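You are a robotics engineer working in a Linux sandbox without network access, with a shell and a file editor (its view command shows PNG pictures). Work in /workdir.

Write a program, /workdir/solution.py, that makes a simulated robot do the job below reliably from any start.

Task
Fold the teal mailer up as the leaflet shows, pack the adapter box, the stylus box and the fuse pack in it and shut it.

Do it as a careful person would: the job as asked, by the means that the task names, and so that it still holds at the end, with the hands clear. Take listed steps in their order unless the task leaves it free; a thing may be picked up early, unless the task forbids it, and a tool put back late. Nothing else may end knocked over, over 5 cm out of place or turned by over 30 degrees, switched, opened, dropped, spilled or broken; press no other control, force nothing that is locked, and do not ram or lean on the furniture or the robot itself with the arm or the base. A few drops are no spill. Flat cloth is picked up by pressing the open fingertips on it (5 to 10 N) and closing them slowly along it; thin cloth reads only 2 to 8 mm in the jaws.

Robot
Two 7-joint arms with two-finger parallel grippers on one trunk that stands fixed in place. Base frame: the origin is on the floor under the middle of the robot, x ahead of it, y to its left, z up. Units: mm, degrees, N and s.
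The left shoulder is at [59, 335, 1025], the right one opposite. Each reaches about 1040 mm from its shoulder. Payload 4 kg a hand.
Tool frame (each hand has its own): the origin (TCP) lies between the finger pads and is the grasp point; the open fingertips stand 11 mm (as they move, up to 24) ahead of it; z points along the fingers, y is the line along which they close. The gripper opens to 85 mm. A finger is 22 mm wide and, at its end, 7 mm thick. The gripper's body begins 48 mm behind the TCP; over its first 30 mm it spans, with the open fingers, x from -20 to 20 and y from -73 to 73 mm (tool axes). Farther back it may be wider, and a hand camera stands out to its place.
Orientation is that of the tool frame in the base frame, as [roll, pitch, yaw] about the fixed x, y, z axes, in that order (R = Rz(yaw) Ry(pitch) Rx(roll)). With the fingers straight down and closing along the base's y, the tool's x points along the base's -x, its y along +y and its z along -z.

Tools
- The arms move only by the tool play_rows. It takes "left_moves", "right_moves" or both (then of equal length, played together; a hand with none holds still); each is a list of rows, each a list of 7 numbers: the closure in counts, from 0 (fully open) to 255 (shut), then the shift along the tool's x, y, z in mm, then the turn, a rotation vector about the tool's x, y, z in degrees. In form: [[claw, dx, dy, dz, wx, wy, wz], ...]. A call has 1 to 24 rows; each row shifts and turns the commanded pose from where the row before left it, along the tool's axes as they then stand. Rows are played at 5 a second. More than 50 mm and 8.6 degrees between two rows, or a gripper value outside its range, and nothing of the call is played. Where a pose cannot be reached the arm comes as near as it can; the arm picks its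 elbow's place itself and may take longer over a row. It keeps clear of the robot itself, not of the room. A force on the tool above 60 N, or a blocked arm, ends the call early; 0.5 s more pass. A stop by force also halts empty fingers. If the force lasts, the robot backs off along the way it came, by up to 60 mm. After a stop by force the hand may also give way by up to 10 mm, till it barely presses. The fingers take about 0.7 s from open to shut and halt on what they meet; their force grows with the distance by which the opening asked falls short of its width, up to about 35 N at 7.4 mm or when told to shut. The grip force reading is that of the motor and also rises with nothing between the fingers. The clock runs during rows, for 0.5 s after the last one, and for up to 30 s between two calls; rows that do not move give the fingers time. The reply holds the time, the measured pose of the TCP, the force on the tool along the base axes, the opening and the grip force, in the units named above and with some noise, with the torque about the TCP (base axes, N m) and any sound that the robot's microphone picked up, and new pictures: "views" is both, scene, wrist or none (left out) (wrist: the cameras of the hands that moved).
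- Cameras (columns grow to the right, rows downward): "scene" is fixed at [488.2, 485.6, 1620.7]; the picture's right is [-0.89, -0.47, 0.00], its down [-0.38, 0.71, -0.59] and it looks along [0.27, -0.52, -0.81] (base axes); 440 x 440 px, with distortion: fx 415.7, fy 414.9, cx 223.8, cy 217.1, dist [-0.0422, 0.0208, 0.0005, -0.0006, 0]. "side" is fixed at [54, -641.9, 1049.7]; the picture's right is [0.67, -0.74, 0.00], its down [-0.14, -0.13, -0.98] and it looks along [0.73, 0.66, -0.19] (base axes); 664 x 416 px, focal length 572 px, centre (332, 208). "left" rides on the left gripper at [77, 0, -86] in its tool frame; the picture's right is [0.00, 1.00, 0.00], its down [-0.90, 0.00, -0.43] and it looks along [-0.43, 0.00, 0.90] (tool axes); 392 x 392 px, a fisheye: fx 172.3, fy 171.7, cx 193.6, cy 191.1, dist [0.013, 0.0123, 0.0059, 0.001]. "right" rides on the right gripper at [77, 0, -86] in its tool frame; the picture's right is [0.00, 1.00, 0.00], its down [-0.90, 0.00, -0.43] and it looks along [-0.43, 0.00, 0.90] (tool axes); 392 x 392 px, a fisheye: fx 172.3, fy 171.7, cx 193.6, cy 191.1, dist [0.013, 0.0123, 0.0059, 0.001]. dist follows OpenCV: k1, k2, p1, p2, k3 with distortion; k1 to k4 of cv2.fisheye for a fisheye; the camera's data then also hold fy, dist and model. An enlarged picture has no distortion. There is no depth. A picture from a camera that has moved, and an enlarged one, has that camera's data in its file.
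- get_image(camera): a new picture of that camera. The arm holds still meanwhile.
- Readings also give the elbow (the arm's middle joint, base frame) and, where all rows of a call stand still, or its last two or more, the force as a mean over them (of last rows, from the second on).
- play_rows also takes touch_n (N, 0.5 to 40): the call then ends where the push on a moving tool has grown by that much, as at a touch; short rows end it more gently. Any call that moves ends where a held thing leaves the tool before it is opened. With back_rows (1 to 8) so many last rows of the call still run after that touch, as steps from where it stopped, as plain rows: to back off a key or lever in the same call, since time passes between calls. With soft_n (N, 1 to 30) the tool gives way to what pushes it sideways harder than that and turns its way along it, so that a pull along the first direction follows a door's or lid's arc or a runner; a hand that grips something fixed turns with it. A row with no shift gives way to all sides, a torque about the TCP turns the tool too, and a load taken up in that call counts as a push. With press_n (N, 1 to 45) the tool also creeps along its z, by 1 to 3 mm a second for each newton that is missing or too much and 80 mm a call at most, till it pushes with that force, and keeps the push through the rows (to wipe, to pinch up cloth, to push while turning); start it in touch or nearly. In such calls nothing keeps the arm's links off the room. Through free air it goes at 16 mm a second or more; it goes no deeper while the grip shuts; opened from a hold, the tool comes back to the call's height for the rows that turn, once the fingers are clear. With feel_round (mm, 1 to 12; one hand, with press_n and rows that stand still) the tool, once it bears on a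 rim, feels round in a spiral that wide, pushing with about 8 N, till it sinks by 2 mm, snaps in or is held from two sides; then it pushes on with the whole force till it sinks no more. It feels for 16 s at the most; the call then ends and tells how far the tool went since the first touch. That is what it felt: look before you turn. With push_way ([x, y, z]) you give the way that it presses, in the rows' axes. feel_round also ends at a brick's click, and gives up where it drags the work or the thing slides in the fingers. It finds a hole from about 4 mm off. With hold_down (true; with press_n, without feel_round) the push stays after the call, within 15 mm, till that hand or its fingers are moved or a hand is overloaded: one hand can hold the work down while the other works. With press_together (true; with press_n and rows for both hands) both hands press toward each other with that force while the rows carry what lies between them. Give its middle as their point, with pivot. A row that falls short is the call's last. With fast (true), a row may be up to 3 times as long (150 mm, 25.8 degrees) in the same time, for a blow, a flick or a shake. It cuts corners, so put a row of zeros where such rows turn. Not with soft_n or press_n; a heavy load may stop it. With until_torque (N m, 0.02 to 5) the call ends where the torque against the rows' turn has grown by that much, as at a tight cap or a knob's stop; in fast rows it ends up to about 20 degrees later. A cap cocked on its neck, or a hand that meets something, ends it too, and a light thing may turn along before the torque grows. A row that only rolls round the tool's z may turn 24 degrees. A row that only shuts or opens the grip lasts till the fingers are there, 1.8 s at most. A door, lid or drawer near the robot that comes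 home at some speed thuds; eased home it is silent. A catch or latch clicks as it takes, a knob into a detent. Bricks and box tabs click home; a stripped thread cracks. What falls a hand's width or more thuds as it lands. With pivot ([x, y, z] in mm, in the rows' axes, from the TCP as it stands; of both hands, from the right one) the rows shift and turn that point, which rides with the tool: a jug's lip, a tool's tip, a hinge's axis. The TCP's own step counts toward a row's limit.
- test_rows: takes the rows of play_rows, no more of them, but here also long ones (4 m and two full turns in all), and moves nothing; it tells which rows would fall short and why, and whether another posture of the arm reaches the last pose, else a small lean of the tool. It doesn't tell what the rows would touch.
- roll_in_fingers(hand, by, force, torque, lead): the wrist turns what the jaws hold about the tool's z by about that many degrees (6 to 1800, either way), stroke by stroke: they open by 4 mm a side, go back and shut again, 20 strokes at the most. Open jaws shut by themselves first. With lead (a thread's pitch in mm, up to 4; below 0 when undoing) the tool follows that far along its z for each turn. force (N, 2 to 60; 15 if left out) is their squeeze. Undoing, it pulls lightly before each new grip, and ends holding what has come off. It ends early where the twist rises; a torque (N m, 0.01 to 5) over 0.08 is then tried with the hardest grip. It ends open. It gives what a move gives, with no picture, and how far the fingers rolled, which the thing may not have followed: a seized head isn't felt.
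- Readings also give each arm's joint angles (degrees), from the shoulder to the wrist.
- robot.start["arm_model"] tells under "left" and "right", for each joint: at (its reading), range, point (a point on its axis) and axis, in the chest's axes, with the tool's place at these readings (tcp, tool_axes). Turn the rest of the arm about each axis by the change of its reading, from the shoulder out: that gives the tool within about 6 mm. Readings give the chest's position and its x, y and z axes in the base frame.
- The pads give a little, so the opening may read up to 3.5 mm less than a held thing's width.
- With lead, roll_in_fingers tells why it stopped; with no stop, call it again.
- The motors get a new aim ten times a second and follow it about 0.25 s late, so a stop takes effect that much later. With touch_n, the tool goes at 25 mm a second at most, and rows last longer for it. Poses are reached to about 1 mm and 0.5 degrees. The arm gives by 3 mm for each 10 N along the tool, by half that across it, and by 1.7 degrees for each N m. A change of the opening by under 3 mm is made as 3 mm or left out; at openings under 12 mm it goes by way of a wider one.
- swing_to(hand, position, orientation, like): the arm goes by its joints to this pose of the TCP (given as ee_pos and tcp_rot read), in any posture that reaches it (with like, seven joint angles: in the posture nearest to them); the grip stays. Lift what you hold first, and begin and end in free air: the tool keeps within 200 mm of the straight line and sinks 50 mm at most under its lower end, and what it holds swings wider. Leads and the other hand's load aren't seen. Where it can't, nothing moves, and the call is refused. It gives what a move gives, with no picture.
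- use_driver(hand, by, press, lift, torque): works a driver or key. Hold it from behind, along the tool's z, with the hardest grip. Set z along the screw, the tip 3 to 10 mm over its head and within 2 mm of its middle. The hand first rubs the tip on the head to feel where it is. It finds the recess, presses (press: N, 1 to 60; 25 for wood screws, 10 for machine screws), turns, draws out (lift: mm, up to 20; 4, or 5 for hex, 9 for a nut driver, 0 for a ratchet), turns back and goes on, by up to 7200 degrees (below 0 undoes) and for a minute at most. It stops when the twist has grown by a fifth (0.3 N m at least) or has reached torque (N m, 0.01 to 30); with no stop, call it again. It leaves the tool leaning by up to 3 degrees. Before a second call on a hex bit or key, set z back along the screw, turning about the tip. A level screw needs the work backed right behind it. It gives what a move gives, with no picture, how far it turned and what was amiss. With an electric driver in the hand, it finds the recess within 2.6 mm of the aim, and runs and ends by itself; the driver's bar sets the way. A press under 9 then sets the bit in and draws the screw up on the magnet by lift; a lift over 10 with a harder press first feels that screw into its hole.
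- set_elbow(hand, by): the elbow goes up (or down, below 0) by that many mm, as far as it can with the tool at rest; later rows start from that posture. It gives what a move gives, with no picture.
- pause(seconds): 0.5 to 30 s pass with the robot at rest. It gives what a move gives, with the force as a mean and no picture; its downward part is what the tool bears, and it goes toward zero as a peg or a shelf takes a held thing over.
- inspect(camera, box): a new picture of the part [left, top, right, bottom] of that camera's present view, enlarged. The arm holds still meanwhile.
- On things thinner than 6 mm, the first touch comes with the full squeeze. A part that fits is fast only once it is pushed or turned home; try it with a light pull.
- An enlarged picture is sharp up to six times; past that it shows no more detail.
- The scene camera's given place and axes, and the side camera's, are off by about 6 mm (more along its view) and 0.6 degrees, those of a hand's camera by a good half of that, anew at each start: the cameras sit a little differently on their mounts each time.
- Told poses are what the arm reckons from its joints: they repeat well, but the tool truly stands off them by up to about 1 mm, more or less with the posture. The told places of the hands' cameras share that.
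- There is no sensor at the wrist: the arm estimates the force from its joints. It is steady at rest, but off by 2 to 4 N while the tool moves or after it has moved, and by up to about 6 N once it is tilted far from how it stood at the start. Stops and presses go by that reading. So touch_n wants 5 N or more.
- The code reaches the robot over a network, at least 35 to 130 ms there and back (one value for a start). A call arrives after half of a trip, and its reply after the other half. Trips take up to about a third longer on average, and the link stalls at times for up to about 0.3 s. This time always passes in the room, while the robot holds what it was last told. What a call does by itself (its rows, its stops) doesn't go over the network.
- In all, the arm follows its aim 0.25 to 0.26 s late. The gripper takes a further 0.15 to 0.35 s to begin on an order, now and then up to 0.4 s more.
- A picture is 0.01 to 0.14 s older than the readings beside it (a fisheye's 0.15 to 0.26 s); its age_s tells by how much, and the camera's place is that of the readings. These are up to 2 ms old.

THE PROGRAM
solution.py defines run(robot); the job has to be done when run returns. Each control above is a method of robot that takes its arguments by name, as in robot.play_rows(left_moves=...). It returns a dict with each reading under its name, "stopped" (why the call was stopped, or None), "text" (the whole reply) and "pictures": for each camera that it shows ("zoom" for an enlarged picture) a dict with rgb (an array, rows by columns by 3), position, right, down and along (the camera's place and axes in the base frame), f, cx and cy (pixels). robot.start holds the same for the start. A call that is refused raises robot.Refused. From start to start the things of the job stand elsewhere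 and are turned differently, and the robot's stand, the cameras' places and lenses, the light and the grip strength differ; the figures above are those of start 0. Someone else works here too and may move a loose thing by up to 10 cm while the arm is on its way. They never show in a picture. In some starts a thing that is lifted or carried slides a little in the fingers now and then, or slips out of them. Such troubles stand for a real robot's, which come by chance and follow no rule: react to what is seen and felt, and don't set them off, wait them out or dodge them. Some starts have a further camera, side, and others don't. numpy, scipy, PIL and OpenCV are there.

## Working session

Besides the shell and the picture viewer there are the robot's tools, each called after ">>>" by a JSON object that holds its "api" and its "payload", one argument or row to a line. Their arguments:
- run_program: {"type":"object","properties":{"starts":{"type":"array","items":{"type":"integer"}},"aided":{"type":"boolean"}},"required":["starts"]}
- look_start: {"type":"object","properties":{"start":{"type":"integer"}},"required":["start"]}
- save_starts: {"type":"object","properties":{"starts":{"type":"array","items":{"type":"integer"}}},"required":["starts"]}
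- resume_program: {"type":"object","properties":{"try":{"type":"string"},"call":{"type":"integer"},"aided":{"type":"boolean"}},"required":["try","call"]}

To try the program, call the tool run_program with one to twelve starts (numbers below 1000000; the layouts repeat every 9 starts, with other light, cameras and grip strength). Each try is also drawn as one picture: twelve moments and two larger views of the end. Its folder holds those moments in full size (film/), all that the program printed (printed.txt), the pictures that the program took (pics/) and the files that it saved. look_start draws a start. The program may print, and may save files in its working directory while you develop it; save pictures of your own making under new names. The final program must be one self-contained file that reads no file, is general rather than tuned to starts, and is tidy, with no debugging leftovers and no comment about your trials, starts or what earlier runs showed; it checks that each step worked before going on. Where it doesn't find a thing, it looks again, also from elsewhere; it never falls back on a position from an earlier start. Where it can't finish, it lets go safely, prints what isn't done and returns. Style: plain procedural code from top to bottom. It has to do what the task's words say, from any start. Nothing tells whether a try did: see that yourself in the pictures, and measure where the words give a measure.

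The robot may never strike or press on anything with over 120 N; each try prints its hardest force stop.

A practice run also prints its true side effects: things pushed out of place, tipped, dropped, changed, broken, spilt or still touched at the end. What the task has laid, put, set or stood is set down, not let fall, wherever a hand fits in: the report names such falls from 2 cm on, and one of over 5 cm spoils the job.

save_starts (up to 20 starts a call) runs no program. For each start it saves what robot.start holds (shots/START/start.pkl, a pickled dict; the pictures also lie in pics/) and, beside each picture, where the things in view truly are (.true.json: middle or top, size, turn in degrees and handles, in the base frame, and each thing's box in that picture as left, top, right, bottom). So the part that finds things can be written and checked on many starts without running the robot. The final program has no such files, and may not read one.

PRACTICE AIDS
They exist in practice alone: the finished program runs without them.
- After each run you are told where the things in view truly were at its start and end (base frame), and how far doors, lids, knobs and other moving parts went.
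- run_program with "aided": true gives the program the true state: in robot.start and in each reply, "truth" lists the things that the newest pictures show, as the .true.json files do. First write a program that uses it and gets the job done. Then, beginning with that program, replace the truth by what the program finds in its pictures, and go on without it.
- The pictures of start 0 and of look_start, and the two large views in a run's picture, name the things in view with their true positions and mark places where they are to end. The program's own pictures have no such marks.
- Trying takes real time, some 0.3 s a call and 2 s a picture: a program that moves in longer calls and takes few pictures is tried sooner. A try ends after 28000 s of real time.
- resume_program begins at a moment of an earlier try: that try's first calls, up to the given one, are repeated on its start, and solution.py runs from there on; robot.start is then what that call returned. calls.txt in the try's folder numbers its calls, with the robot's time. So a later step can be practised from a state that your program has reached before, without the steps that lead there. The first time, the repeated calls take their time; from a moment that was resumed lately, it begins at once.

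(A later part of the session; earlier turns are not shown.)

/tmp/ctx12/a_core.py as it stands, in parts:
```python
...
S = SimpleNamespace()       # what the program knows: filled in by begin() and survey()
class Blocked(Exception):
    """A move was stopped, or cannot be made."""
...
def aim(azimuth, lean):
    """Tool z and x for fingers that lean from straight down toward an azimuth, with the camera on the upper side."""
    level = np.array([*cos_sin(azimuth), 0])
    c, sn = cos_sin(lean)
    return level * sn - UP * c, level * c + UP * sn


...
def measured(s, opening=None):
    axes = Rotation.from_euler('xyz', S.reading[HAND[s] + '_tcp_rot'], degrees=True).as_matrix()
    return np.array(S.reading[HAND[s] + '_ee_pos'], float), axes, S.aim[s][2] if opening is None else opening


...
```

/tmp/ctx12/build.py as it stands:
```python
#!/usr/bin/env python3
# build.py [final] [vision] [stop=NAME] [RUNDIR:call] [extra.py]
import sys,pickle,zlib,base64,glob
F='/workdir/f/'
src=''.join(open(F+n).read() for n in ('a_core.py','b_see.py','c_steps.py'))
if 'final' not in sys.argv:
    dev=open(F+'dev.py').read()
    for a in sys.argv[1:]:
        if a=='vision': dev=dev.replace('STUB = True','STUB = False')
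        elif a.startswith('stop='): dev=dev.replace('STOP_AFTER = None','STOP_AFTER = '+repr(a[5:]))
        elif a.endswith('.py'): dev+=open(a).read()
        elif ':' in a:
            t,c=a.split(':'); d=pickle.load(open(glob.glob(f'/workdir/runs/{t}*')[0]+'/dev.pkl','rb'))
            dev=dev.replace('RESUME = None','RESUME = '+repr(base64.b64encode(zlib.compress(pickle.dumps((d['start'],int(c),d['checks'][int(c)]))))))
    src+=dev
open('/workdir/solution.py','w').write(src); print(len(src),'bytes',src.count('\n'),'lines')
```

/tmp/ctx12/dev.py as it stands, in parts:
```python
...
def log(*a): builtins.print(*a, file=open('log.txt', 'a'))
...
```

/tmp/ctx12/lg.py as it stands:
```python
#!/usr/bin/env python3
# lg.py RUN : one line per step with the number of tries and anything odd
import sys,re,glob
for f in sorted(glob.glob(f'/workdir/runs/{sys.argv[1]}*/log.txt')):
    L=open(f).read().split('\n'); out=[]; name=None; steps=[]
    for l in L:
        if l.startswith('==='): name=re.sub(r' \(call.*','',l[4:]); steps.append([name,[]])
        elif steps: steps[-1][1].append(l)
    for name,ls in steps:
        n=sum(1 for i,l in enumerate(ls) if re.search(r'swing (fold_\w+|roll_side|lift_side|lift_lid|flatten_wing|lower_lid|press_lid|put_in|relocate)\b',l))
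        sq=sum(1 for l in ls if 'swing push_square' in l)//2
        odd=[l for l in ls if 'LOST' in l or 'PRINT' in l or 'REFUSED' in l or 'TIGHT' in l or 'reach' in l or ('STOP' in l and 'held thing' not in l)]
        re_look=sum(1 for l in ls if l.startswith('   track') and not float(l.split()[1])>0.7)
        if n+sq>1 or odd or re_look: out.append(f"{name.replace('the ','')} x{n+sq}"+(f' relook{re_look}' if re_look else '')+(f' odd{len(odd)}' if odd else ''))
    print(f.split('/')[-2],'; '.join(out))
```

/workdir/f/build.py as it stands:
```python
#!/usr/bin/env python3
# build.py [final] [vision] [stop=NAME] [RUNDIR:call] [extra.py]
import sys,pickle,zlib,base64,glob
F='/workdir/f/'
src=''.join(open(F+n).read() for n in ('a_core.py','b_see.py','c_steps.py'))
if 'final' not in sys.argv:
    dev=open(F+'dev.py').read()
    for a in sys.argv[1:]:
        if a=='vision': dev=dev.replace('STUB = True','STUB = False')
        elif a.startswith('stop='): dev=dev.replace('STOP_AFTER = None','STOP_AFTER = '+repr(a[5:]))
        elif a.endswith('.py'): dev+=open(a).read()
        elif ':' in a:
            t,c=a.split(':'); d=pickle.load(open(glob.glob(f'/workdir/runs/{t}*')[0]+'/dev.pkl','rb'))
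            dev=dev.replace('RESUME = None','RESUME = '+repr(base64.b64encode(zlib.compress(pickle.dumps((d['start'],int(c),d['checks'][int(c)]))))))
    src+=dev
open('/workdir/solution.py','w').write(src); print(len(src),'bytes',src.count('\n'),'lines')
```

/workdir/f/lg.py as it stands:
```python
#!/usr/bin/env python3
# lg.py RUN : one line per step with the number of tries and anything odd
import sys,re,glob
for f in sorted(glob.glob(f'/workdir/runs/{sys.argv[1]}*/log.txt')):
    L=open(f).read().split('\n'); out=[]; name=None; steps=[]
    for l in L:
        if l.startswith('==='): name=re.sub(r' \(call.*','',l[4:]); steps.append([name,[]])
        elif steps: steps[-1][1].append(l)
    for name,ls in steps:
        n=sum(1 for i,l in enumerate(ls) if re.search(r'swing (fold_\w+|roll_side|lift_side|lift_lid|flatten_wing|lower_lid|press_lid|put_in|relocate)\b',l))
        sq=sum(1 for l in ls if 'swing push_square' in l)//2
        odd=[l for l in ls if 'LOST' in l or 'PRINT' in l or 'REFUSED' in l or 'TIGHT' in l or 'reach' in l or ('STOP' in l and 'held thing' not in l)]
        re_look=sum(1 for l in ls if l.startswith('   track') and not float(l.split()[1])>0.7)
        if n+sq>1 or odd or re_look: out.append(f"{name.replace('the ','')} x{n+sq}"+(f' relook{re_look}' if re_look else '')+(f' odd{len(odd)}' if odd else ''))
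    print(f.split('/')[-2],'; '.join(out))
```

>>> {"api": "run_program", "payload": {
  "starts": [104,111,108,109,105,107],
  "aided": true
}}

```text
start 104: the program crashed; ended at 1369 s after 539 calls; force stops 0; side effects: post box left side is still touched; post box left roll is still touched; picture: runs/077_start104/film.png
truly, at the start (base frame, mm): teal mailer middle [609.0, -61.0, 741.0], turned -79.0 degrees; adapter box middle [716.0, 197.0, 748.0], turned -96.0 degrees; teal mailer inside top [613.0, -60.0, 743.0], turned -79.0 degrees; stylus box middle [803.0, 189.0, 748.0], turned -121.0 degrees; fuse pack middle [849.0, -390.0, 748.0], turned -77.0 degrees; teal mailer left inner wall middle [572.0, 129.0, 741.0], turned to -0.0 degrees (shut 90.0, open 0.0); teal mailer left wall top middle [578.0, 96.0, 741.0], turned to -0.0 degrees (shut 90.0, open 0.0); teal mailer left outer wall middle [585.0, 62.0, 741.0], turned to -0.0 degrees (shut 90.0, open 0.0); teal mailer left front ear middle [508.0, 34.0, 741.0], turned to -0.0 degrees (shut 90.0, open 0.0); teal mailer right front ear middle [551.0, -187.0, 741.0], turned to -0.0 degrees (shut 90.0, open 0.0); teal mailer front wall middle [528.0, -77.0, 741.0], turned to 0.0 degrees (shut 90.0, open 0.0); teal mailer left back ear middle [668.0, 65.0, 741.0], turned to 0.0 degrees (shut 90.0, open 0.0); teal mailer right outer wall middle [633.0, -183.0, 741.0], turned to -0.0 degrees (shut 90.0, open 0.0); teal mailer right wall top middle [640.0, -218.0, 741.0], turned to -0.0 degrees (shut 90.0, open 0.0); teal mailer right inner wall middle [647.0, -251.0, 741.0], turned to -0.0 degrees (shut 90.0, open 0.0); teal mailer left lid wing middle [750.0, 74.0, 741.0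], turned to 0.0 degrees (shut 90.0, open 0.0)
truly, at the end (base frame, mm): teal mailer middle [604.0, -55.0, 741.0], turned -93.0 degrees; adapter box middle [614.0, -2.0, 751.0], turned -5.0 degrees; teal mailer inside top [608.0, -55.0, 743.0], turned -93.0 degrees; stylus box middle [608.0, -110.0, 751.0], turned -2.0 degrees; fuse pack middle [614.0, -57.0, 751.0], turned 177.0 degrees; teal mailer left wall top middle [609.0, 34.0, 804.0], turned to 92.0 degrees (shut 90.0, open 0.0); teal mailer left outer wall middle [609.0, 38.0, 773.0], turned to 90.4 degrees (shut 90.0, open 0.0); teal mailer left inner wall middle [609.0, 31.0, 773.0], turned to 87.3 degrees (shut 90.0, open 0.0); teal mailer left lid wing middle [639.0, 25.0, 855.0], turned to 90.4 degrees (shut 90.0, open 0.0); teal mailer left front ear middle [580.0, 37.0, 771.0], turned to 90.0 degrees (shut 90.0, open 0.0); teal mailer left back ear middle [638.0, 33.0, 772.0], turned to 90.0 degrees (shut 90.0, open 0.0); teal mailer front wall middle [553.0, -52.0, 773.0], turned to 90.9 degrees (shut 90.0, open 0.0); teal mailer lid middle [658.0, -58.0, 854.0], turned to -1.4 degrees (shut 90.0, open 0.0); teal mailer back wall middle [656.0, -58.0, 773.0], turned to 89.4 degrees (shut 90.0, open 0.0); teal mailer tuck flap middle [633.0, -56.0, 915.0], turned to 70.1 degrees (shut 90.0, open 0.0); teal mailer right lid wing middle [630.0, -139.0, 855.0], turned to 89.1 degrees (shut 90.0, open 0.0)
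truly, parts that move: teal mailer left inner wall turns from 90 (shut) to 0 (open) degrees: -0 at the start, -0 to 135.9 on the way, 87.3 at the end; teal mailer left wall top turns from 90 (shut) to 0 (open) degrees: -0 at the start, -0 to 94 on the way, 92 at the end; teal mailer left outer wall turns from 90 (shut) to 0 (open) degrees: -0 at the start, -0.2 to 90.5 on the way, 90.4 at the end; teal mailer left front ear turns from 90 (shut) to 0 (open) degrees: -0 at the start, -27.8 to 165.8 on the way, 90 at the end; teal mailer right front ear turns from 90 (shut) to 0 (open) degrees: -0 at the start, -27.8 to 165.6 on the way, 89.5 at the end; teal mailer front wall turns from 90 (shut) to 0 (open) degrees: 0 at the start, 0 to 148.6 on the way, 90.9 at the end; teal mailer left back ear turns from 90 (shut) to 0 (open) degrees: 0 at the start, -32 to 157.8 on the way, 90 at the end; teal mailer right outer wall turns from 90 (shut) to 0 (open) degrees: -0 at the start, -0.2 to 90.4 on the way, 89.6 at the end
Stopped while trying to lock the right side wall: simulated stop
Stopped while trying to lock the left side wall: simulated stop
calls 539 clock 1369.0 real 2663 last ['fold the right lid wing']
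Traceback (most recent call last):
  File "solution.py", line 1829, in run
    try: _run(robot)
         ~~~~^^^^^^^
  File "solution.py", line 1720, in run
    shut_box()
    ~~~~~~~~^^
  File "solution.py", line 1704, in shut_box
    repeat('shut the lid', lambda: S.angle['lid'] > 85, lambda: press_lid(-s), {'lid': 90, 'tuck flap': 89},
    ~~~~~~^^^^^^^^^^^^^^^^^^^^^^^^^^^^^^^^^^^^^^^^^^^^^^^^^^^^^^^^^^^^^^^^^^^^^^^^^^^^^^^^^^^^^^^^^^^^^^^^^^
  File "solution.py", line 1811, in g
    try: f(*a, **k)
         ~^^^^^^^^^
  File "solution.py", line 1010, in repeat
    act()
    ~~~^^
  File "solution.py", line 1704, in <lambda>
    repeat('shut the lid', lambda: S.angle['lid'] > 85, lambda: press_lid(-s), {'lid': 90, 'tuck flap': 89},
                                                                ~~~~~~~~~^^^^
  File "solution.py", line 1687, in press_lid
    lower_lid(s, home)
    ~~~~~~~~~^^^^^^^^^
  File "solution.py", line 1843, in g
    key = (f.__name__, *a[:2]); first = key not in X.seen; X.seen.add(key)
                                        ^^^^^^^^^^^^^^^^^
TypeError: unhashable type: 'list'

start 111: the program crashed; ended at 1313 s after 523 calls; force stops 0; side effects: post box left side is still touched; post box left roll is still touched; picture: runs/077_start111/film.png
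truly, at the start (base frame, mm): teal mailer middle [598.0, -29.0, 741.0], turned -90.0 degrees; adapter box middle [707.0, 247.0, 748.0], turned -89.0 degrees; teal mailer inside top [602.0, -29.0, 743.0], turned -90.0 degrees; stylus box middle [813.0, 240.0, 748.0], turned -95.0 degrees; fuse pack middle [864.0, -249.0, 748.0], turned -78.0 degrees; teal mailer right front ear middle [517.0, -142.0, 741.0], turned to -0.0 degrees (shut 90.0, open 0.0); teal mailer left inner wall middle [597.0, 165.0, 741.0], turned to -0.0 degrees (shut 90.0, open 0.0); teal mailer right wall top middle [599.0, -188.0, 741.0], turned to -0.0 degrees (shut 90.0, open 0.0); teal mailer right outer wall middle [599.0, -154.0, 741.0], turned to -0.0 degrees (shut 90.0, open 0.0); teal mailer right inner wall middle [599.0, -222.0, 741.0], turned to -0.0 degrees (shut 90.0, open 0.0); teal mailer left wall top middle [597.0, 131.0, 741.0], turned to -0.0 degrees (shut 90.0, open 0.0); teal mailer left front ear middle [516.0, 84.0, 741.0], turned to -0.0 degrees (shut 90.0, open 0.0); teal mailer left outer wall middle [597.0, 96.0, 741.0], turned to -0.0 degrees (shut 90.0, open 0.0); teal mailer front wall middle [515.0, -29.0, 741.0], turned to 0.0 degrees (shut 90.0, open 0.0); teal mailer right back ear middle [680.0, -141.0, 741.0], turned to 0.0 degrees (shut 90.0, open 0.0); teal mailer left back ear middle [679.0, 84.0, 741.0], turned to 0.0 degrees (shut 90.0, open 0.0)
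truly, at the end (base frame, mm): teal mailer middle [603.0, -26.0, 741.0], turned -92.0 degrees; adapter box middle [609.0, 30.0, 751.0], turned -2.0 degrees; teal mailer inside top [607.0, -27.0, 743.0], turned -92.0 degrees; stylus box middle [603.0, -80.0, 751.0], turned 0.0 degrees; fuse pack middle [606.0, -25.0, 751.0], turned 179.0 degrees; teal mailer left wall top middle [606.0, 63.0, 804.0], turned to 91.5 degrees (shut 90.0, open 0.0); teal mailer left outer wall middle [606.0, 67.0, 773.0], turned to 90.4 degrees (shut 90.0, open 0.0); teal mailer left inner wall middle [606.0, 60.0, 774.0], turned to 87.8 degrees (shut 90.0, open 0.0); teal mailer left lid wing middle [637.0, 56.0, 855.0], turned to 86.8 degrees (shut 90.0, open 0.0); teal mailer left front ear middle [577.0, 64.0, 771.0], turned to 90.0 degrees (shut 90.0, open 0.0); teal mailer left back ear middle [635.0, 63.0, 772.0], turned to 90.0 degrees (shut 90.0, open 0.0); teal mailer front wall middle [552.0, -25.0, 773.0], turned to 90.9 degrees (shut 90.0, open 0.0); teal mailer lid middle [657.0, -28.0, 854.0], turned to -1.3 degrees (shut 90.0, open 0.0); teal mailer back wall middle [655.0, -28.0, 773.0], turned to 89.4 degrees (shut 90.0, open 0.0); teal mailer tuck flap middle [633.0, -27.0, 915.0], turned to 69.7 degrees (shut 90.0, open 0.0); teal mailer right lid wing middle [632.0, -109.0, 855.0], turned to 90.4 degrees (shut 90.0, open 0.0)
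truly, parts that move: teal mailer right front ear turns from 90 (shut) to 0 (open) degrees: -0 at the start, -27.9 to 166.5 on the way, 89.5 at the end; teal mailer left inner wall turns from 90 (shut) to 0 (open) degrees: -0 at the start, -0 to 134.2 on the way, 87.8 at the end; teal mailer right wall top turns from 90 (shut) to 0 (open) degrees: -0 at the start, -0 to 94.1 on the way, 91.3 at the end; teal mailer right outer wall turns from 90 (shut) to 0 (open) degrees: -0 at the start, -0.2 to 90.4 on the way, 89.6 at the end; teal mailer right inner wall turns from 90 (shut) to 0 (open) degrees: -0 at the start, -0 to 135.9 on the way, 88.1 at the end; teal mailer left wall top turns from 90 (shut) to 0 (open) degrees: -0 at the start, -0 to 92.5 on the way, 91.5 at the end; teal mailer left front ear turns from 90 (shut) to 0 (open) degrees: -0 at the start, -27.9 to 164.5 on the way, 90 at the end; teal mailer left outer wall turns from 90 (shut) to 0 (open) degrees: -0 at the start, -0.2 to 90.5 on the way, 90.4 at the end
Stopped while trying to lock the right side wall: simulated stop
Stopped while trying to lock the left side wall: simulated stop
calls 523 clock 1313.1 real 2504 last ['fold the right lid wing']
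Traceback (most recent call last):
  File "solution.py", line 1829, in run
    try: _run(robot)
         ~~~~^^^^^^^
  File "solution.py", line 1720, in run
    shut_box()
    ~~~~~~~~^^
  File "solution.py", line 1704, in shut_box
    repeat('shut the lid', lambda: S.angle['lid'] > 85, lambda: press_lid(-s), {'lid': 90, 'tuck flap': 89},
    ~~~~~~^^^^^^^^^^^^^^^^^^^^^^^^^^^^^^^^^^^^^^^^^^^^^^^^^^^^^^^^^^^^^^^^^^^^^^^^^^^^^^^^^^^^^^^^^^^^^^^^^^
  File "solution.py", line 1811, in g
    try: f(*a, **k)
         ~^^^^^^^^^
  File "solution.py", line 1010, in repeat
    act()
    ~~~^^
  File "solution.py", line 1704, in <lambda>
    repeat('shut the lid', lambda: S.angle['lid'] > 85, lambda: press_lid(-s), {'lid': 90, 'tuck flap': 89},
                                                                ~~~~~~~~~^^^^
  File "solution.py", line 1687, in press_lid
    lower_lid(s, home)
    ~~~~~~~~~^^^^^^^^^
  File "solution.py", line 1843, in g
    key = (f.__name__, *a[:2]); first = key not in X.seen; X.seen.add(key)
                                        ^^^^^^^^^^^^^^^^^
TypeError: unhashable type: 'list'

start 108: the program crashed; ended at 1332 s after 535 calls; force stops 0; side effects: post box right side is still touched; post box right roll is still touched; picture: runs/077_start108/film.png
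truly, at the start (base frame, mm): teal mailer middle [615.0, 56.0, 741.0], turned -99.0 degrees; adapter box middle [742.0, 316.0, 748.0], turned -94.0 degrees; teal mailer inside top [619.0, 55.0, 743.0], turned -99.0 degrees; stylus box middle [842.0, 252.0, 748.0], turned -107.0 degrees; fuse pack middle [822.0, -365.0, 748.0], turned -115.0 degrees; teal mailer right front ear middle [516.0, -42.0, 741.0], turned to -0.0 degrees (shut 90.0, open 0.0); teal mailer left front ear middle [553.0, 180.0, 741.0], turned to -0.0 degrees (shut 90.0, open 0.0); teal mailer right inner wall middle [583.0, -136.0, 741.0], turned to -0.0 degrees (shut 90.0, open 0.0); teal mailer right wall top middle [589.0, -102.0, 741.0], turned to -0.0 degrees (shut 90.0, open 0.0); teal mailer right outer wall middle [595.0, -68.0, 741.0], turned to -0.0 degrees (shut 90.0, open 0.0); teal mailer left wall top middle [641.0, 213.0, 741.0], turned to -0.0 degrees (shut 90.0, open 0.0); teal mailer left outer wall middle [636.0, 179.0, 741.0], turned to -0.0 degrees (shut 90.0, open 0.0); teal mailer left inner wall middle [647.0, 247.0, 741.0], turned to -0.0 degrees (shut 90.0, open 0.0); teal mailer front wall middle [533.0, 69.0, 741.0], turned to -0.0 degrees (shut 90.0, open 0.0); teal mailer right back ear middle [677.0, -69.0, 741.0], turned to 0.0 degrees (shut 90.0, open 0.0); teal mailer left back ear middle [714.0, 153.0, 741.0], turned to 0.0 degrees (shut 90.0, open 0.0)
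truly, at the end (base frame, mm): teal mailer middle [624.0, 48.0, 741.0], turned -89.0 degrees; adapter box middle [625.0, 103.0, 751.0], turned 2.0 degrees; teal mailer inside top [628.0, 48.0, 743.0], turned -89.0 degrees; stylus box middle [630.0, -6.0, 751.0], turned 4.0 degrees; fuse pack middle [629.0, 48.0, 751.0], turned -178.0 degrees; teal mailer right wall top middle [626.0, -41.0, 805.0], turned to 86.3 degrees (shut 90.0, open 0.0); teal mailer right outer wall middle [626.0, -45.0, 773.0], turned to 90.4 degrees (shut 90.0, open 0.0); teal mailer right inner wall middle [626.0, -38.0, 774.0], turned to 93.0 degrees (shut 90.0, open 0.0); teal mailer right lid wing middle [656.0, -33.0, 855.0], turned to 90.3 degrees (shut 90.0, open 0.0); teal mailer right front ear middle [597.0, -43.0, 771.0], turned to 90.1 degrees (shut 90.0, open 0.0); teal mailer right back ear middle [655.0, -41.0, 772.0], turned to 90.1 degrees (shut 90.0, open 0.0); teal mailer front wall middle [573.0, 47.0, 773.0], turned to 90.9 degrees (shut 90.0, open 0.0); teal mailer lid middle [677.0, 49.0, 854.0], turned to -1.3 degrees (shut 90.0, open 0.0); teal mailer back wall middle [675.0, 49.0, 773.0], turned to 89.4 degrees (shut 90.0, open 0.0); teal mailer tuck flap middle [653.0, 49.0, 915.0], turned to 69.4 degrees (shut 90.0, open 0.0); teal mailer left lid wing middle [652.0, 133.0, 855.0], turned to 84.2 degrees (shut 90.0, open 0.0)
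truly, parts that move: teal mailer right front ear turns from 90 (shut) to 0 (open) degrees: -0 at the start, -28.6 to 165.6 on the way, 90.1 at the end; teal mailer left front ear turns from 90 (shut) to 0 (open) degrees: -0 at the start, -28.6 to 165.8 on the way, 89.5 at the end; teal mailer right inner wall turns from 90 (shut) to 0 (open) degrees: -0 at the start, -0.1 to 132.8 on the way, 93 at the end; teal mailer right wall top turns from 90 (shut) to 0 (open) degrees: -0 at the start, -0 to 87.8 on the way, 86.3 at the end; teal mailer right outer wall turns from 90 (shut) to 0 (open) degrees: -0 at the start, -0.2 to 90.5 on the way, 90.4 at the end; teal mailer left wall top turns from 90 (shut) to 0 (open) degrees: -0 at the start, -0 to 91.3 on the way, 89.3 at the end; teal mailer left outer wall turns from 90 (shut) to 0 (open) degrees: -0 at the start, -0.2 to 90.5 on the way, 89.6 at the end; teal mailer left inner wall turns from 90 (shut) to 0 (open) degrees: -0 at the start, -0.1 to 131.5 on the way, 90 at the end
Stopped while trying to lock the left side wall: simulated stop
Stopped while trying to lock the right side wall: simulated stop
calls 535 clock 1332.2 real 2663 last ['fold the left lid wing']
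Traceback (most recent call last):
  File "solution.py", line 1829, in run
    try: _run(robot)
         ~~~~^^^^^^^
  File "solution.py", line 1720, in run
    shut_box()
    ~~~~~~~~^^
  File "solution.py", line 1704, in shut_box
    repeat('shut the lid', lambda: S.angle['lid'] > 85, lambda: press_lid(-s), {'lid': 90, 'tuck flap': 89},
    ~~~~~~^^^^^^^^^^^^^^^^^^^^^^^^^^^^^^^^^^^^^^^^^^^^^^^^^^^^^^^^^^^^^^^^^^^^^^^^^^^^^^^^^^^^^^^^^^^^^^^^^^
  File "solution.py", line 1811, in g
    try: f(*a, **k)
         ~^^^^^^^^^
  File "solution.py", line 1010, in repeat
    act()
    ~~~^^
  File "solution.py", line 1704, in <lambda>
    repeat('shut the lid', lambda: S.angle['lid'] > 85, lambda: press_lid(-s), {'lid': 90, 'tuck flap': 89},
                                                                ~~~~~~~~~^^^^
  File "solution.py", line 1687, in press_lid
    lower_lid(s, home)
    ~~~~~~~~~^^^^^^^^^
  File "solution.py", line 1843, in g
    key = (f.__name__, *a[:2]); first = key not in X.seen; X.seen.add(key)
                                        ^^^^^^^^^^^^^^^^^
TypeError: unhashable type: 'list'

start 109: the program crashed; ended at 1283 s after 523 calls; force stops 0; side effects: post box right side is still touched; post box right roll is still touched; picture: runs/077_start109/film.png
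truly, at the start (base frame, mm): teal mailer middle [596.0, 66.0, 741.0], turned -79.0 degrees; adapter box middle [706.0, 310.0, 748.0], turned -87.0 degrees; teal mailer inside top [600.0, 67.0, 743.0], turned -79.0 degrees; stylus box middle [863.0, 270.0, 748.0], turned -74.0 degrees; fuse pack middle [708.0, -250.0, 748.0], turned -112.0 degrees; teal mailer right front ear middle [539.0, -60.0, 741.0], turned to -0.0 degrees (shut 90.0, open 0.0); teal mailer front wall middle [515.0, 50.0, 741.0], turned to 0.0 degrees (shut 90.0, open 0.0); teal mailer left inner wall middle [558.0, 256.0, 741.0], turned to -0.0 degrees (shut 90.0, open 0.0); teal mailer right outer wall middle [621.0, -57.0, 741.0], turned to -0.0 degrees (shut 90.0, open 0.0); teal mailer right wall top middle [628.0, -91.0, 741.0], turned to -0.0 degrees (shut 90.0, open 0.0); teal mailer right inner wall middle [635.0, -124.0, 741.0], turned to -0.0 degrees (shut 90.0, open 0.0); teal mailer left wall top middle [565.0, 223.0, 741.0], turned to -0.0 degrees (shut 90.0, open 0.0); teal mailer left outer wall middle [572.0, 189.0, 741.0], turned to -0.0 degrees (shut 90.0, open 0.0); teal mailer left front ear middle [494.0, 160.0, 741.0], turned to -0.0 degrees (shut 90.0, open 0.0); teal mailer left back ear middle [654.0, 192.0, 741.0], turned to 0.0 degrees (shut 90.0, open 0.0); teal mailer right back ear middle [699.0, -28.0, 741.0], turned to 0.0 degrees (shut 90.0, open 0.0)
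truly, at the end (base frame, mm): teal mailer middle [603.0, 78.0, 741.0], turned -89.0 degrees; adapter box middle [606.0, 132.0, 751.0], turned 2.0 degrees; teal mailer inside top [607.0, 78.0, 743.0], turned -89.0 degrees; stylus box middle [607.0, 24.0, 751.0], turned 1.0 degrees; fuse pack middle [609.0, 78.0, 751.0], turned -178.0 degrees; teal mailer right wall top middle [604.0, -11.0, 804.0], turned to 92.1 degrees (shut 90.0, open 0.0); teal mailer right outer wall middle [604.0, -15.0, 773.0], turned to 90.4 degrees (shut 90.0, open 0.0); teal mailer right inner wall middle [604.0, -8.0, 773.0], turned to 87.3 degrees (shut 90.0, open 0.0); teal mailer right lid wing middle [635.0, -5.0, 855.0], turned to 87.3 degrees (shut 90.0, open 0.0); teal mailer right front ear middle [576.0, -12.0, 771.0], turned to 90.0 degrees (shut 90.0, open 0.0); teal mailer right back ear middle [633.0, -12.0, 772.0], turned to 90.1 degrees (shut 90.0, open 0.0); teal mailer front wall middle [552.0, 77.0, 773.0], turned to 90.8 degrees (shut 90.0, open 0.0); teal mailer lid middle [656.0, 79.0, 854.0], turned to -1.3 degrees (shut 90.0, open 0.0); teal mailer back wall middle [655.0, 79.0, 773.0], turned to 89.4 degrees (shut 90.0, open 0.0); teal mailer tuck flap middle [632.0, 78.0, 914.0], turned to 70.4 degrees (shut 90.0, open 0.0); teal mailer left lid wing middle [632.0, 162.0, 855.0], turned to 85.5 degrees (shut 90.0, open 0.0)
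truly, parts that move: teal mailer right front ear turns from 90 (shut) to 0 (open) degrees: -0 at the start, -27.8 to 172 on the way, 90 at the end; teal mailer front wall turns from 90 (shut) to 0 (open) degrees: 0 at the start, 0 to 148.5 on the way, 90.8 at the end; teal mailer left inner wall turns from 90 (shut) to 0 (open) degrees: -0 at the start, -0 to 133.6 on the way, 90.2 at the end; teal mailer right outer wall turns from 90 (shut) to 0 (open) degrees: -0 at the start, -0.2 to 90.5 on the way, 90.4 at the end; teal mailer right wall top turns from 90 (shut) to 0 (open) degrees: -0 at the start, -0 to 94.1 on the way, 92.1 at the end; teal mailer right inner wall turns from 90 (shut) to 0 (open) degrees: -0 at the start, -0 to 133.5 on the way, 87.3 at the end; teal mailer left wall top turns from 90 (shut) to 0 (open) degrees: -0 at the start, -0 to 91.1 on the way, 89.1 at the end; teal mailer left outer wall turns from 90 (shut) to 0 (open) degrees: -0 at the start, -0.2 to 90.5 on the way, 89.6 at the end
Stopped while trying to lock the left side wall: simulated stop
Stopped while trying to lock the right side wall: simulated stop
calls 523 clock 1282.5 real 2603 last ['fold the left lid wing']
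Traceback (most recent call last):
  File "solution.py", line 1829, in run
    try: _run(robot)
         ~~~~^^^^^^^
  File "solution.py", line 1720, in run
    shut_box()
    ~~~~~~~~^^
  File "solution.py", line 1704, in shut_box
    repeat('shut the lid', lambda: S.angle['lid'] > 85, lambda: press_lid(-s), {'lid': 90, 'tuck flap': 89},
    ~~~~~~^^^^^^^^^^^^^^^^^^^^^^^^^^^^^^^^^^^^^^^^^^^^^^^^^^^^^^^^^^^^^^^^^^^^^^^^^^^^^^^^^^^^^^^^^^^^^^^^^^
  File "solution.py", line 1811, in g
    try: f(*a, **k)
         ~^^^^^^^^^
  File "solution.py", line 1010, in repeat
    act()
    ~~~^^
  File "solution.py", line 1704, in <lambda>
    repeat('shut the lid', lambda: S.angle['lid'] > 85, lambda: press_lid(-s), {'lid': 90, 'tuck flap': 89},
                                                                ~~~~~~~~~^^^^
  File "solution.py", line 1687, in press_lid
    lower_lid(s, home)
    ~~~~~~~~~^^^^^^^^^
  File "solution.py", line 1843, in g
    key = (f.__name__, *a[:2]); first = key not in X.seen; X.seen.add(key)
                                        ^^^^^^^^^^^^^^^^^
TypeError: unhashable type: 'list'

start 105: the program crashed; ended at 1380 s after 540 calls; force stops 0; side effects: post box left side is still touched; post box left roll is still touched; picture: runs/077_start105/film.png
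truly, at the start (base frame, mm): teal mailer middle [624.0, -121.0, 741.0], turned -68.0 degrees; adapter box middle [566.0, 211.0, 748.0], turned -101.0 degrees; teal mailer inside top [627.0, -119.0, 743.0], turned -68.0 degrees; stylus box middle [668.0, 165.0, 748.0], turned -78.0 degrees; fuse pack middle [823.0, -344.0, 748.0], turned -138.0 degrees; teal mailer right front ear middle [591.0, -256.0, 741.0], turned to -0.0 degrees (shut 90.0, open 0.0); teal mailer front wall middle [547.0, -152.0, 741.0], turned to 0.0 degrees (shut 90.0, open 0.0); teal mailer right outer wall middle [672.0, -236.0, 741.0], turned to -0.0 degrees (shut 90.0, open 0.0); teal mailer right wall top middle [685.0, -269.0, 741.0], turned to -0.0 degrees (shut 90.0, open 0.0); teal mailer right inner wall middle [698.0, -300.0, 741.0], turned to -0.0 degrees (shut 90.0, open 0.0); teal mailer left inner wall middle [550.0, 58.0, 741.0], turned to -0.0 degrees (shut 90.0, open 0.0); teal mailer left front ear middle [505.0, -48.0, 741.0], turned to -0.0 degrees (shut 90.0, open 0.0); teal mailer left wall top middle [563.0, 27.0, 741.0], turned to -0.0 degrees (shut 90.0, open 0.0); teal mailer right back ear middle [742.0, -194.0, 741.0], turned to 0.0 degrees (shut 90.0, open 0.0); teal mailer left outer wall middle [576.0, -5.0, 741.0], turned to -0.0 degrees (shut 90.0, open 0.0); teal mailer back wall middle [701.0, -89.0, 741.0], turned to -0.0 degrees (shut 90.0, open 0.0)
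truly, at the end (base frame, mm): teal mailer middle [605.0, -101.0, 741.0], turned -90.0 degrees; adapter box middle [613.0, -47.0, 751.0], turned 1.0 degrees; teal mailer inside top [609.0, -101.0, 743.0], turned -90.0 degrees; stylus box middle [611.0, -154.0, 751.0], turned 1.0 degrees; fuse pack middle [612.0, -100.0, 751.0], turned 180.0 degrees; teal mailer left wall top middle [605.0, -11.0, 804.0], turned to 91.6 degrees (shut 90.0, open 0.0); teal mailer left outer wall middle [605.0, -7.0, 773.0], turned to 90.4 degrees (shut 90.0, open 0.0); teal mailer left inner wall middle [605.0, -15.0, 774.0], turned to 87.7 degrees (shut 90.0, open 0.0); teal mailer left lid wing middle [635.0, -17.0, 855.0], turned to 86.3 degrees (shut 90.0, open 0.0); teal mailer left front ear middle [576.0, -11.0, 771.0], turned to 90.1 degrees (shut 90.0, open 0.0); teal mailer left back ear middle [634.0, -11.0, 772.0], turned to 90.1 degrees (shut 90.0, open 0.0); teal mailer front wall middle [554.0, -101.0, 773.0], turned to 90.7 degrees (shut 90.0, open 0.0); teal mailer lid middle [659.0, -100.0, 854.0], turned to -1.2 degrees (shut 90.0, open 0.0); teal mailer back wall middle [657.0, -100.0, 773.0], turned to 89.4 degrees (shut 90.0, open 0.0); teal mailer tuck flap middle [634.0, -100.0, 914.0], turned to 70.3 degrees (shut 90.0, open 0.0); teal mailer right lid wing middle [636.0, -183.0, 855.0], turned to 87.6 degrees (shut 90.0, open 0.0)
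truly, parts that move: teal mailer right front ear turns from 90 (shut) to 0 (open) degrees: -0 at the start, -27.8 to 165.5 on the way, 89.5 at the end; teal mailer front wall turns from 90 (shut) to 0 (open) degrees: 0 at the start, 0 to 148.5 on the way, 90.7 at the end; teal mailer right outer wall turns from 90 (shut) to 0 (open) degrees: -0 at the start, -0.2 to 90.4 on the way, 89.6 at the end; teal mailer right wall top turns from 90 (shut) to 0 (open) degrees: -0 at the start, -0 to 89.5 on the way, 86.8 at the end; teal mailer right inner wall turns from 90 (shut) to 0 (open) degrees: -0 at the start, -0 to 134.1 on the way, 92.6 at the end; teal mailer left inner wall turns from 90 (shut) to 0 (open) degrees: -0 at the start, -0 to 134.3 on the way, 87.7 at the end; teal mailer left front ear turns from 90 (shut) to 0 (open) degrees: -0 at the start, -27.8 to 164.6 on the way, 90.1 at the end; teal mailer left wall top turns from 90 (shut) to 0 (open) degrees: -0 at the start, -0 to 93.5 on the way, 91.6 at the end
Stopped while trying to lock the right side wall: simulated stop
Stopped while trying to lock the left side wall: simulated stop
calls 540 clock 1380.0 real 2651 last ['fold the right lid wing']
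Traceback (most recent call last):
  File "solution.py", line 1829, in run
    try: _run(robot)
         ~~~~^^^^^^^
  File "solution.py", line 1720, in run
    shut_box()
    ~~~~~~~~^^
  File "solution.py", line 1704, in shut_box
    repeat('shut the lid', lambda: S.angle['lid'] > 85, lambda: press_lid(-s), {'lid': 90, 'tuck flap': 89},
    ~~~~~~^^^^^^^^^^^^^^^^^^^^^^^^^^^^^^^^^^^^^^^^^^^^^^^^^^^^^^^^^^^^^^^^^^^^^^^^^^^^^^^^^^^^^^^^^^^^^^^^^^
  File "solution.py", line 1811, in g
    try: f(*a, **k)
         ~^^^^^^^^^
  File "solution.py", line 1010, in repeat
    act()
    ~~~^^
  File "solution.py", line 1704, in <lambda>
    repeat('shut the lid', lambda: S.angle['lid'] > 85, lambda: press_lid(-s), {'lid': 90, 'tuck flap': 89},
                                                                ~~~~~~~~~^^^^
  File "solution.py", line 1687, in press_lid
    lower_lid(s, home)
    ~~~~~~~~~^^^^^^^^^
  File "solution.py", line 1843, in g
    key = (f.__name__, *a[:2]); first = key not in X.seen; X.seen.add(key)
                                        ^^^^^^^^^^^^^^^^^
TypeError: unhashable type: 'list'

start 107: the program crashed; ended at 1319 s after 525 calls; force stops 0; side effects: post box left side is still touched; post box left roll is still touched; picture: runs/077_start107/film.png
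truly, at the start (base frame, mm): teal mailer middle [611.0, -16.0, 741.0], turned -99.0 degrees; adapter box middle [748.0, 164.0, 748.0], turned -97.0 degrees; teal mailer inside top [615.0, -17.0, 743.0], turned -99.0 degrees; stylus box middle [700.0, 263.0, 748.0], turned -64.0 degrees; fuse pack middle [761.0, -296.0, 748.0], turned -92.0 degrees; teal mailer left front ear middle [549.0, 108.0, 741.0], turned to -0.0 degrees (shut 90.0, open 0.0); teal mailer left inner wall middle [642.0, 175.0, 741.0], turned to -0.0 degrees (shut 90.0, open 0.0); teal mailer left wall top middle [637.0, 141.0, 741.0], turned to -0.0 degrees (shut 90.0, open 0.0); teal mailer left outer wall middle [631.0, 107.0, 741.0], turned to -0.0 degrees (shut 90.0, open 0.0); teal mailer front wall middle [530.0, -3.0, 741.0], turned to 0.0 degrees (shut 90.0, open 0.0); teal mailer left back ear middle [710.0, 82.0, 741.0], turned to 0.0 degrees (shut 90.0, open 0.0); teal mailer right inner wall middle [581.0, -208.0, 741.0], turned to -0.0 degrees (shut 90.0, open 0.0); teal mailer right wall top middle [586.0, -174.0, 741.0], turned to -0.0 degrees (shut 90.0, open 0.0); teal mailer right front ear middle [513.0, -115.0, 741.0], turned to -0.0 degrees (shut 90.0, open 0.0); teal mailer right outer wall middle [592.0, -140.0, 741.0], turned to -0.0 degrees (shut 90.0, open 0.0); teal mailer back wall middle [694.0, -30.0, 741.0], turned to -0.0 degrees (shut 90.0, open 0.0)
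truly, at the end (base frame, mm): teal mailer middle [606.0, -25.0, 741.0], turned -93.0 degrees; adapter box middle [610.0, 30.0, 751.0], turned -2.0 degrees; teal mailer inside top [610.0, -25.0, 743.0], turned -93.0 degrees; stylus box middle [607.0, -77.0, 751.0], turned -3.0 degrees; fuse pack middle [610.0, -24.0, 751.0], turned 179.0 degrees; teal mailer left wall top middle [610.0, 64.0, 804.0], turned to 92.0 degrees (shut 90.0, open 0.0); teal mailer left outer wall middle [610.0, 68.0, 773.0], turned to 90.4 degrees (shut 90.0, open 0.0); teal mailer left inner wall middle [609.0, 61.0, 773.0], turned to 87.3 degrees (shut 90.0, open 0.0); teal mailer left front ear middle [581.0, 66.0, 771.0], turned to 90.0 degrees (shut 90.0, open 0.0); teal mailer left lid wing middle [640.0, 56.0, 855.0], turned to 87.8 degrees (shut 90.0, open 0.0); teal mailer left back ear middle [639.0, 63.0, 772.0], turned to 90.0 degrees (shut 90.0, open 0.0); teal mailer front wall middle [555.0, -23.0, 773.0], turned to 90.8 degrees (shut 90.0, open 0.0); teal mailer lid middle [659.0, -28.0, 854.0], turned to -1.2 degrees (shut 90.0, open 0.0); teal mailer back wall middle [657.0, -28.0, 773.0], turned to 89.4 degrees (shut 90.0, open 0.0); teal mailer tuck flap middle [635.0, -27.0, 914.0], turned to 70.4 degrees (shut 90.0, open 0.0); teal mailer right lid wing middle [633.0, -109.0, 855.0], turned to 89.3 degrees (shut 90.0, open 0.0)
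truly, parts that move: teal mailer left front ear turns from 90 (shut) to 0 (open) degrees: -0 at the start, -29.3 to 163.4 on the way, 90 at the end; teal mailer left inner wall turns from 90 (shut) to 0 (open) degrees: -0 at the start, -0 to 134.8 on the way, 87.3 at the end; teal mailer left wall top turns from 90 (shut) to 0 (open) degrees: -0 at the start, -0 to 94 on the way, 92 at the end; teal mailer left outer wall turns from 90 (shut) to 0 (open) degrees: -0 at the start, -0.1 to 90.5 on the way, 90.4 at the end; teal mailer front wall turns from 90 (shut) to 0 (open) degrees: 0 at the start, 0 to 149 on the way, 90.8 at the end; teal mailer left back ear turns from 90 (shut) to 0 (open) degrees: 0 at the start, -34.2 to 154 on the way, 90 at the end; teal mailer right inner wall turns from 90 (shut) to 0 (open) degrees: -0 at the start, -0 to 132.9 on the way, 90.3 at the end; teal mailer right wall top turns from 90 (shut) to 0 (open) degrees: -0 at the start, -0 to 91 on the way, 89.1 at the end
Stopped while trying to lock the right side wall: simulated stop
Stopped while trying to lock the left side wall: simulated stop
calls 525 clock 1318.6 real 2594 last ['fold the right lid wing']
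Traceback (most recent call last):
  File "solution.py", line 1829, in run
    try: _run(robot)
         ~~~~^^^^^^^
  File "solution.py", line 1720, in run
    shut_box()
    ~~~~~~~~^^
  File "solution.py", line 1704, in shut_box
    repeat('shut the lid', lambda: S.angle['lid'] > 85, lambda: press_lid(-s), {'lid': 90, 'tuck flap': 89},
    ~~~~~~^^^^^^^^^^^^^^^^^^^^^^^^^^^^^^^^^^^^^^^^^^^^^^^^^^^^^^^^^^^^^^^^^^^^^^^^^^^^^^^^^^^^^^^^^^^^^^^^^^
  File "solution.py", line 1811, in g
    try: f(*a, **k)
         ~^^^^^^^^^
  File "solution.py", line 1010, in repeat
    act()
    ~~~^^
  File "solution.py", line 1704, in <lambda>
    repeat('shut the lid', lambda: S.angle['lid'] > 85, lambda: press_lid(-s), {'lid': 90, 'tuck flap': 89},
                                                                ~~~~~~~~~^^^^
  File "solution.py", line 1687, in press_lid
    lower_lid(s, home)
    ~~~~~~~~~^^^^^^^^^
  File "solution.py", line 1843, in g
    key = (f.__name__, *a[:2]); first = key not in X.seen; X.seen.add(key)
                                        ^^^^^^^^^^^^^^^^^
TypeError: unhashable type: 'list'
```

```bash
cd /workdir; python3 f/lg.py 077 | sed 's/fold //g; s/ side wall//g'; for d in runs/077*; do echo $d $(grep "WEAK ('roll" $d/log.txt | awk '{print $NF}') $(grep "=== shut" $d/log.txt); done; awk '/=== shut the/{f=1} f' runs/072_start111/log.txt | grep "lid\|look" | cut -c1-150 | head -20
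```

```text
077_start104 lay blank at edge of table x0 relook1; lock right x0 odd2; lock left x0 odd1; pack stylus box x0 odd1; pack fuse pack x0 odd1
077_start105 lay blank at edge of table x0 relook1; lock right x0 odd1; lock left x0 odd1
077_start107 lay blank at edge of table x0 relook1; lock right x0 odd1; lock left x0 odd1; pack adapter box x0 odd1
077_start108 lock left x0 odd1; lock right x0 odd1; left lid wing x0 relook2
077_start109 lay blank at edge of table x0 relook1; lock left x0 odd1; lock right x0 odd1; pack adapter box x0 odd1; pack stylus box x0 odd1; left lid wing x0 relook1
077_start111 lay blank at edge of table x0 relook1; lock right x0 odd1; lock left x0 odd1
runs/077_start104 4 2 === shut the lid (call 527)
runs/077_start105 3 6 === shut the lid (call 528)
runs/077_start107 3 3 === shut the lid (call 513)
runs/077_start108 5 5 === shut the lid (call 523)
runs/077_start109 4 5 === shut the lid (call 511)
runs/077_start111 3 3 === shut the lid (call 511)
```

```bash
cd /workdir; grep -h "TIGHT\|REFUSED\|STOP" runs/077*/log.txt | grep -v "held thing" | cut -c1-170; for r in 108 109; do awk '/=== fold the tuck/{f=1} f' runs/077_start$r/log.txt | grep "===\|WEAK\|look at\|track\|LOST" | sed 's/look at.*tilt 0 |//' | sed -E 's/[lr](fe|be|iw|wt|ow)=[-0-9()]+ //g' | cut -c1-110 | uniq | paste -sd' ' | fold -w 220; done; awk '/=== shut the/{f=1} f' runs/066_start43/log.txt | grep "lid\|look" | cut -c1-150 | head -20
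```

```text
#271 REFUSED swing_to ['swing_directly:270', 'watch:332'] it found no way there; nothing moved
#383 1002s play_ set_down:1469 l -10,215,25 F -1,1,2 w59 STOP row 3 (left hand): the force on the tool changed by as much as w | 
#424 1087s play_ set_down:1469 r -11,-214,26 F 1,0,1 w56 STOP row 3 (right hand): the force on the tool changed by as much as  | 
#363 940s play_ set_down:1469 l -8,215,21 F 0,0,1 w72 STOP row 3 (left hand): the force on the tool changed by as much as w | 
#364 933s play_ set_down:1469 l 0,24,28 F -2,1,4 w46 STOP row 9 (left hand): the force on the tool changed by as much as w | 
#405 1015s play_ set_down:1469 l 1,-24,33 F -2,0,4 w43 STOP row 9 (left hand): the force on the tool changed by as much as w | 
=== fold the tuck flap (call 448) WEAK ('fold_tuck', -1) 72    track 0.99 pic 84 cpu 0.2     fw=91 bw=89 rlw=-4    track 1.00 pic 85 cpu 0.3     fw=91 bw=89 rlw=-4    track 0.84 pic 86 cpu 0.4     fw=91 bw=90 rlw=-4 lid=
1(3) tf=40    track 0.95 pic 87 cpu 0.3     fw=91 bw=90 rlw=-4 lid=1(3) tf=70 === fold the right lid wing (call 473) WEAK ('fold_wing', -1) 134    track 0.85 pic 88 cpu 0.4     fw=91 bw=90 rlw=78 tf=70(68)    track 0.90 
pic 89 cpu 0.3     fw=91 bw=89 rlw=90 tf=70 === fold the left lid wing (call 491) WEAK ('fold_wing', 1) 82    track 0.88 pic 90 cpu 0.2     fw=91 bw=89 rlw=90 tf=70    track 0.89 pic 91 cpu 0.2     fw=91 bw=89 rlw=90 tf=
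70(67)    track 0.67 pic 92 cpu 0.5    track 0.65 pic 94 cpu 0.4     fw=91 bw=91 rlw=90 llw=45 tf=70    track 0.90 pic 95 cpu 0.3     fw=91 bw=89 rlw=90 llw=84 tf=69 === shut the lid (call 523)    track 0.92 pic 96 cpu 0
.2     fw=91 bw=89 rlw=90 llw=84 tf=69    track 0.89 pic 97 cpu 0.2     fw=91 bw=89 rlw=90 llw=84 tf=69
=== fold the tuck flap (call 438) WEAK ('fold_tuck', -1) 101    track 0.99 pic 84 cpu 0.2     fw=91 rlw=-4 bw=89    track 1.00 pic 85 cpu 0.2     fw=91 rlw=-4 bw=89    track 0.92 pic 86 cpu 0.4     fw=91 rlw=-4 bw=90 lid
=2 tf=57    track 0.95 pic 87 cpu 0.4     fw=91 rlw=-4 bw=90 tf=71(69) === fold the right lid wing (call 463) WEAK ('fold_wing', -1) 93    track 0.92 pic 88 cpu 0.4     fw=91 rlw=53 bw=91 lid=2(5) tf=71    track 0.91 pic
 89 cpu 0.4     fw=91 rlw=87 bw=89 tf=71 === fold the left lid wing (call 481) WEAK ('fold_wing', 1) 99    track 0.90 pic 90 cpu 0.2     fw=91 rlw=87 bw=89 tf=71    track 0.87 pic 91 cpu 0.2     fw=91 rlw=87 bw=89 tf=71 
   track 0.70 pic 92 cpu 0.4     fw=91 llw=60 rlw=87 bw=91 tf=70    track 0.88 pic 93 cpu 0.5     fw=91 llw=86 rlw=87 bw=89 tf=70 === shut the lid (call 511)    track 0.89 pic 94 cpu 0.2     fw=91 llw=86 rlw=87 bw=89 tf=
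70    track 0.86 pic 95 cpu 0.3     fw=91 llw=86 rlw=87 bw=89 tf=70
=== shut the lid (call 401)
   look at [593.6 -39.6 739.6] -1.6 err [1.6 0.4] -0.6 tilt 0 | liw=87 lfe=90 lwt=93 low=90 rfe=90 fw=91 lbe=89 row=90 rwt=89(93) riw=90(86) rbe=89 rl
   look at [593.6 -39.5 739.6] -1.6 err [1.6 0.5] -0.6 tilt 0 | liw=87 lfe=90 lwt=93 low=90 rfe=90 fw=91 lbe=90 row=90 rwt=89(93) riw=90(86) rbe=89 rl
#415 1030s play_ lower_lid:1646 r 23,-15,159 F 0,0,1 w85 | 
#416 1031s play_ lower_lid:1649 r -10,-16,152 F 2,1,1 w85 | lid=11
#417 1032s play_ lower_lid:1649 r -33,-14,136 F 3,1,3 w85 | lid=34
#418 1033s play_ lower_lid:1649 r -40,-15,126 F 3,1,4 w86 | lid=47
#419 1037s play_ lower_lid:1654 r -24,-15,124 F -3,0,3 w36 | tf=118
#420 1039s play_ lower_lid:1655 r -36,-15,102 F -1,1,3 w39 | lid=63
#421 1040s play_ lower_lid:1656 r -45,-15,102 F 2,-1,3 w71 | tf=107
#422 1042s play_ press_lid:1672 r -51,-15,94 F 2,1,3 w71 | lid=83 tf=96
#423 1043s play_ press_lid:1673 r -51,-15,85 F 2,-1,3 w71 | lid=91 tf=89
#424 1046s pause press_lid:1674 | 
#425 1048s play_ press_lid:1675 r -52,-16,145 F 2,1,-2 w70 | 
   look at [593.2 -41.5 739.6] -2.1 err [ 0.2 -0.5] -0.1 tilt 0 | liw=87 lfe=89 lwt=92 low=90 rfe=89 fw=89 lbe=90 row=90 rwt=89(93) riw=91(86) rbe=90 
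   end at [593.2 -41.5 739.6] -2.1 err [ 0.2 -0.5] -0.1 tilt 0 | liw=87 lfe=89 lwt=92 low=90 rfe=89 fw=89 lbe=90 row=90 rwt=89(93) riw=91(86) rbe=90 r
```

```bash
cd /workdir; sed -i "s/key = (f.__name__, \*a\[:2\])/key = (f.__name__, str(a[0]), str(a[1:2])[:12] if f.__name__ == 'fold_ear' else '')/" f/x_weak.py; cat > f/x_lid.py <<'E'

# ---- experiment: successive lowerings of the lid are stopped after K[n] moves
K = [5]
X = SimpleNamespace(n=0, stop=None)
_lower = lower_lid
def stopped_lower(s, home):
    if X.n < len(K): X.stop = K[X.n]; log('WEAK', X.stop)
    X.n += 1
    try: _lower(s, home)
    finally: X.stop = None
lower_lid = stopped_lower
_move = move
def move(s, way, **o):
    r = _move(s, way, **o)
    if X.stop and sys._getframe(1).f_code.co_name == 'lower_lid':
        X.stop -= 1
        if X.stop == 0: X.stop = None; S.aim[s] = measured(s); raise Blocked('simulated stop')
    return r
E
cat > /tmp/lid.sh <<'E'
grep "_lid\|WEAK\|PRINT\|look at\|LOST\|back_off\|end at" runs/$1*/log.txt | sed 's/look at.*tilt 0 |//; s/play_ //' | sed -E 's/[lr](fe|be|iw|wt|ow)=[-0-9()]+ ?//g' | cut -c1-130 | uniq
E
sed -i 's/^K = .*/K = [3, 5]/' f/x_lid.py; python3 f/build.py 077_start108:523 f/x_lid.py
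```

```text
2079512 bytes 1851 lines
```

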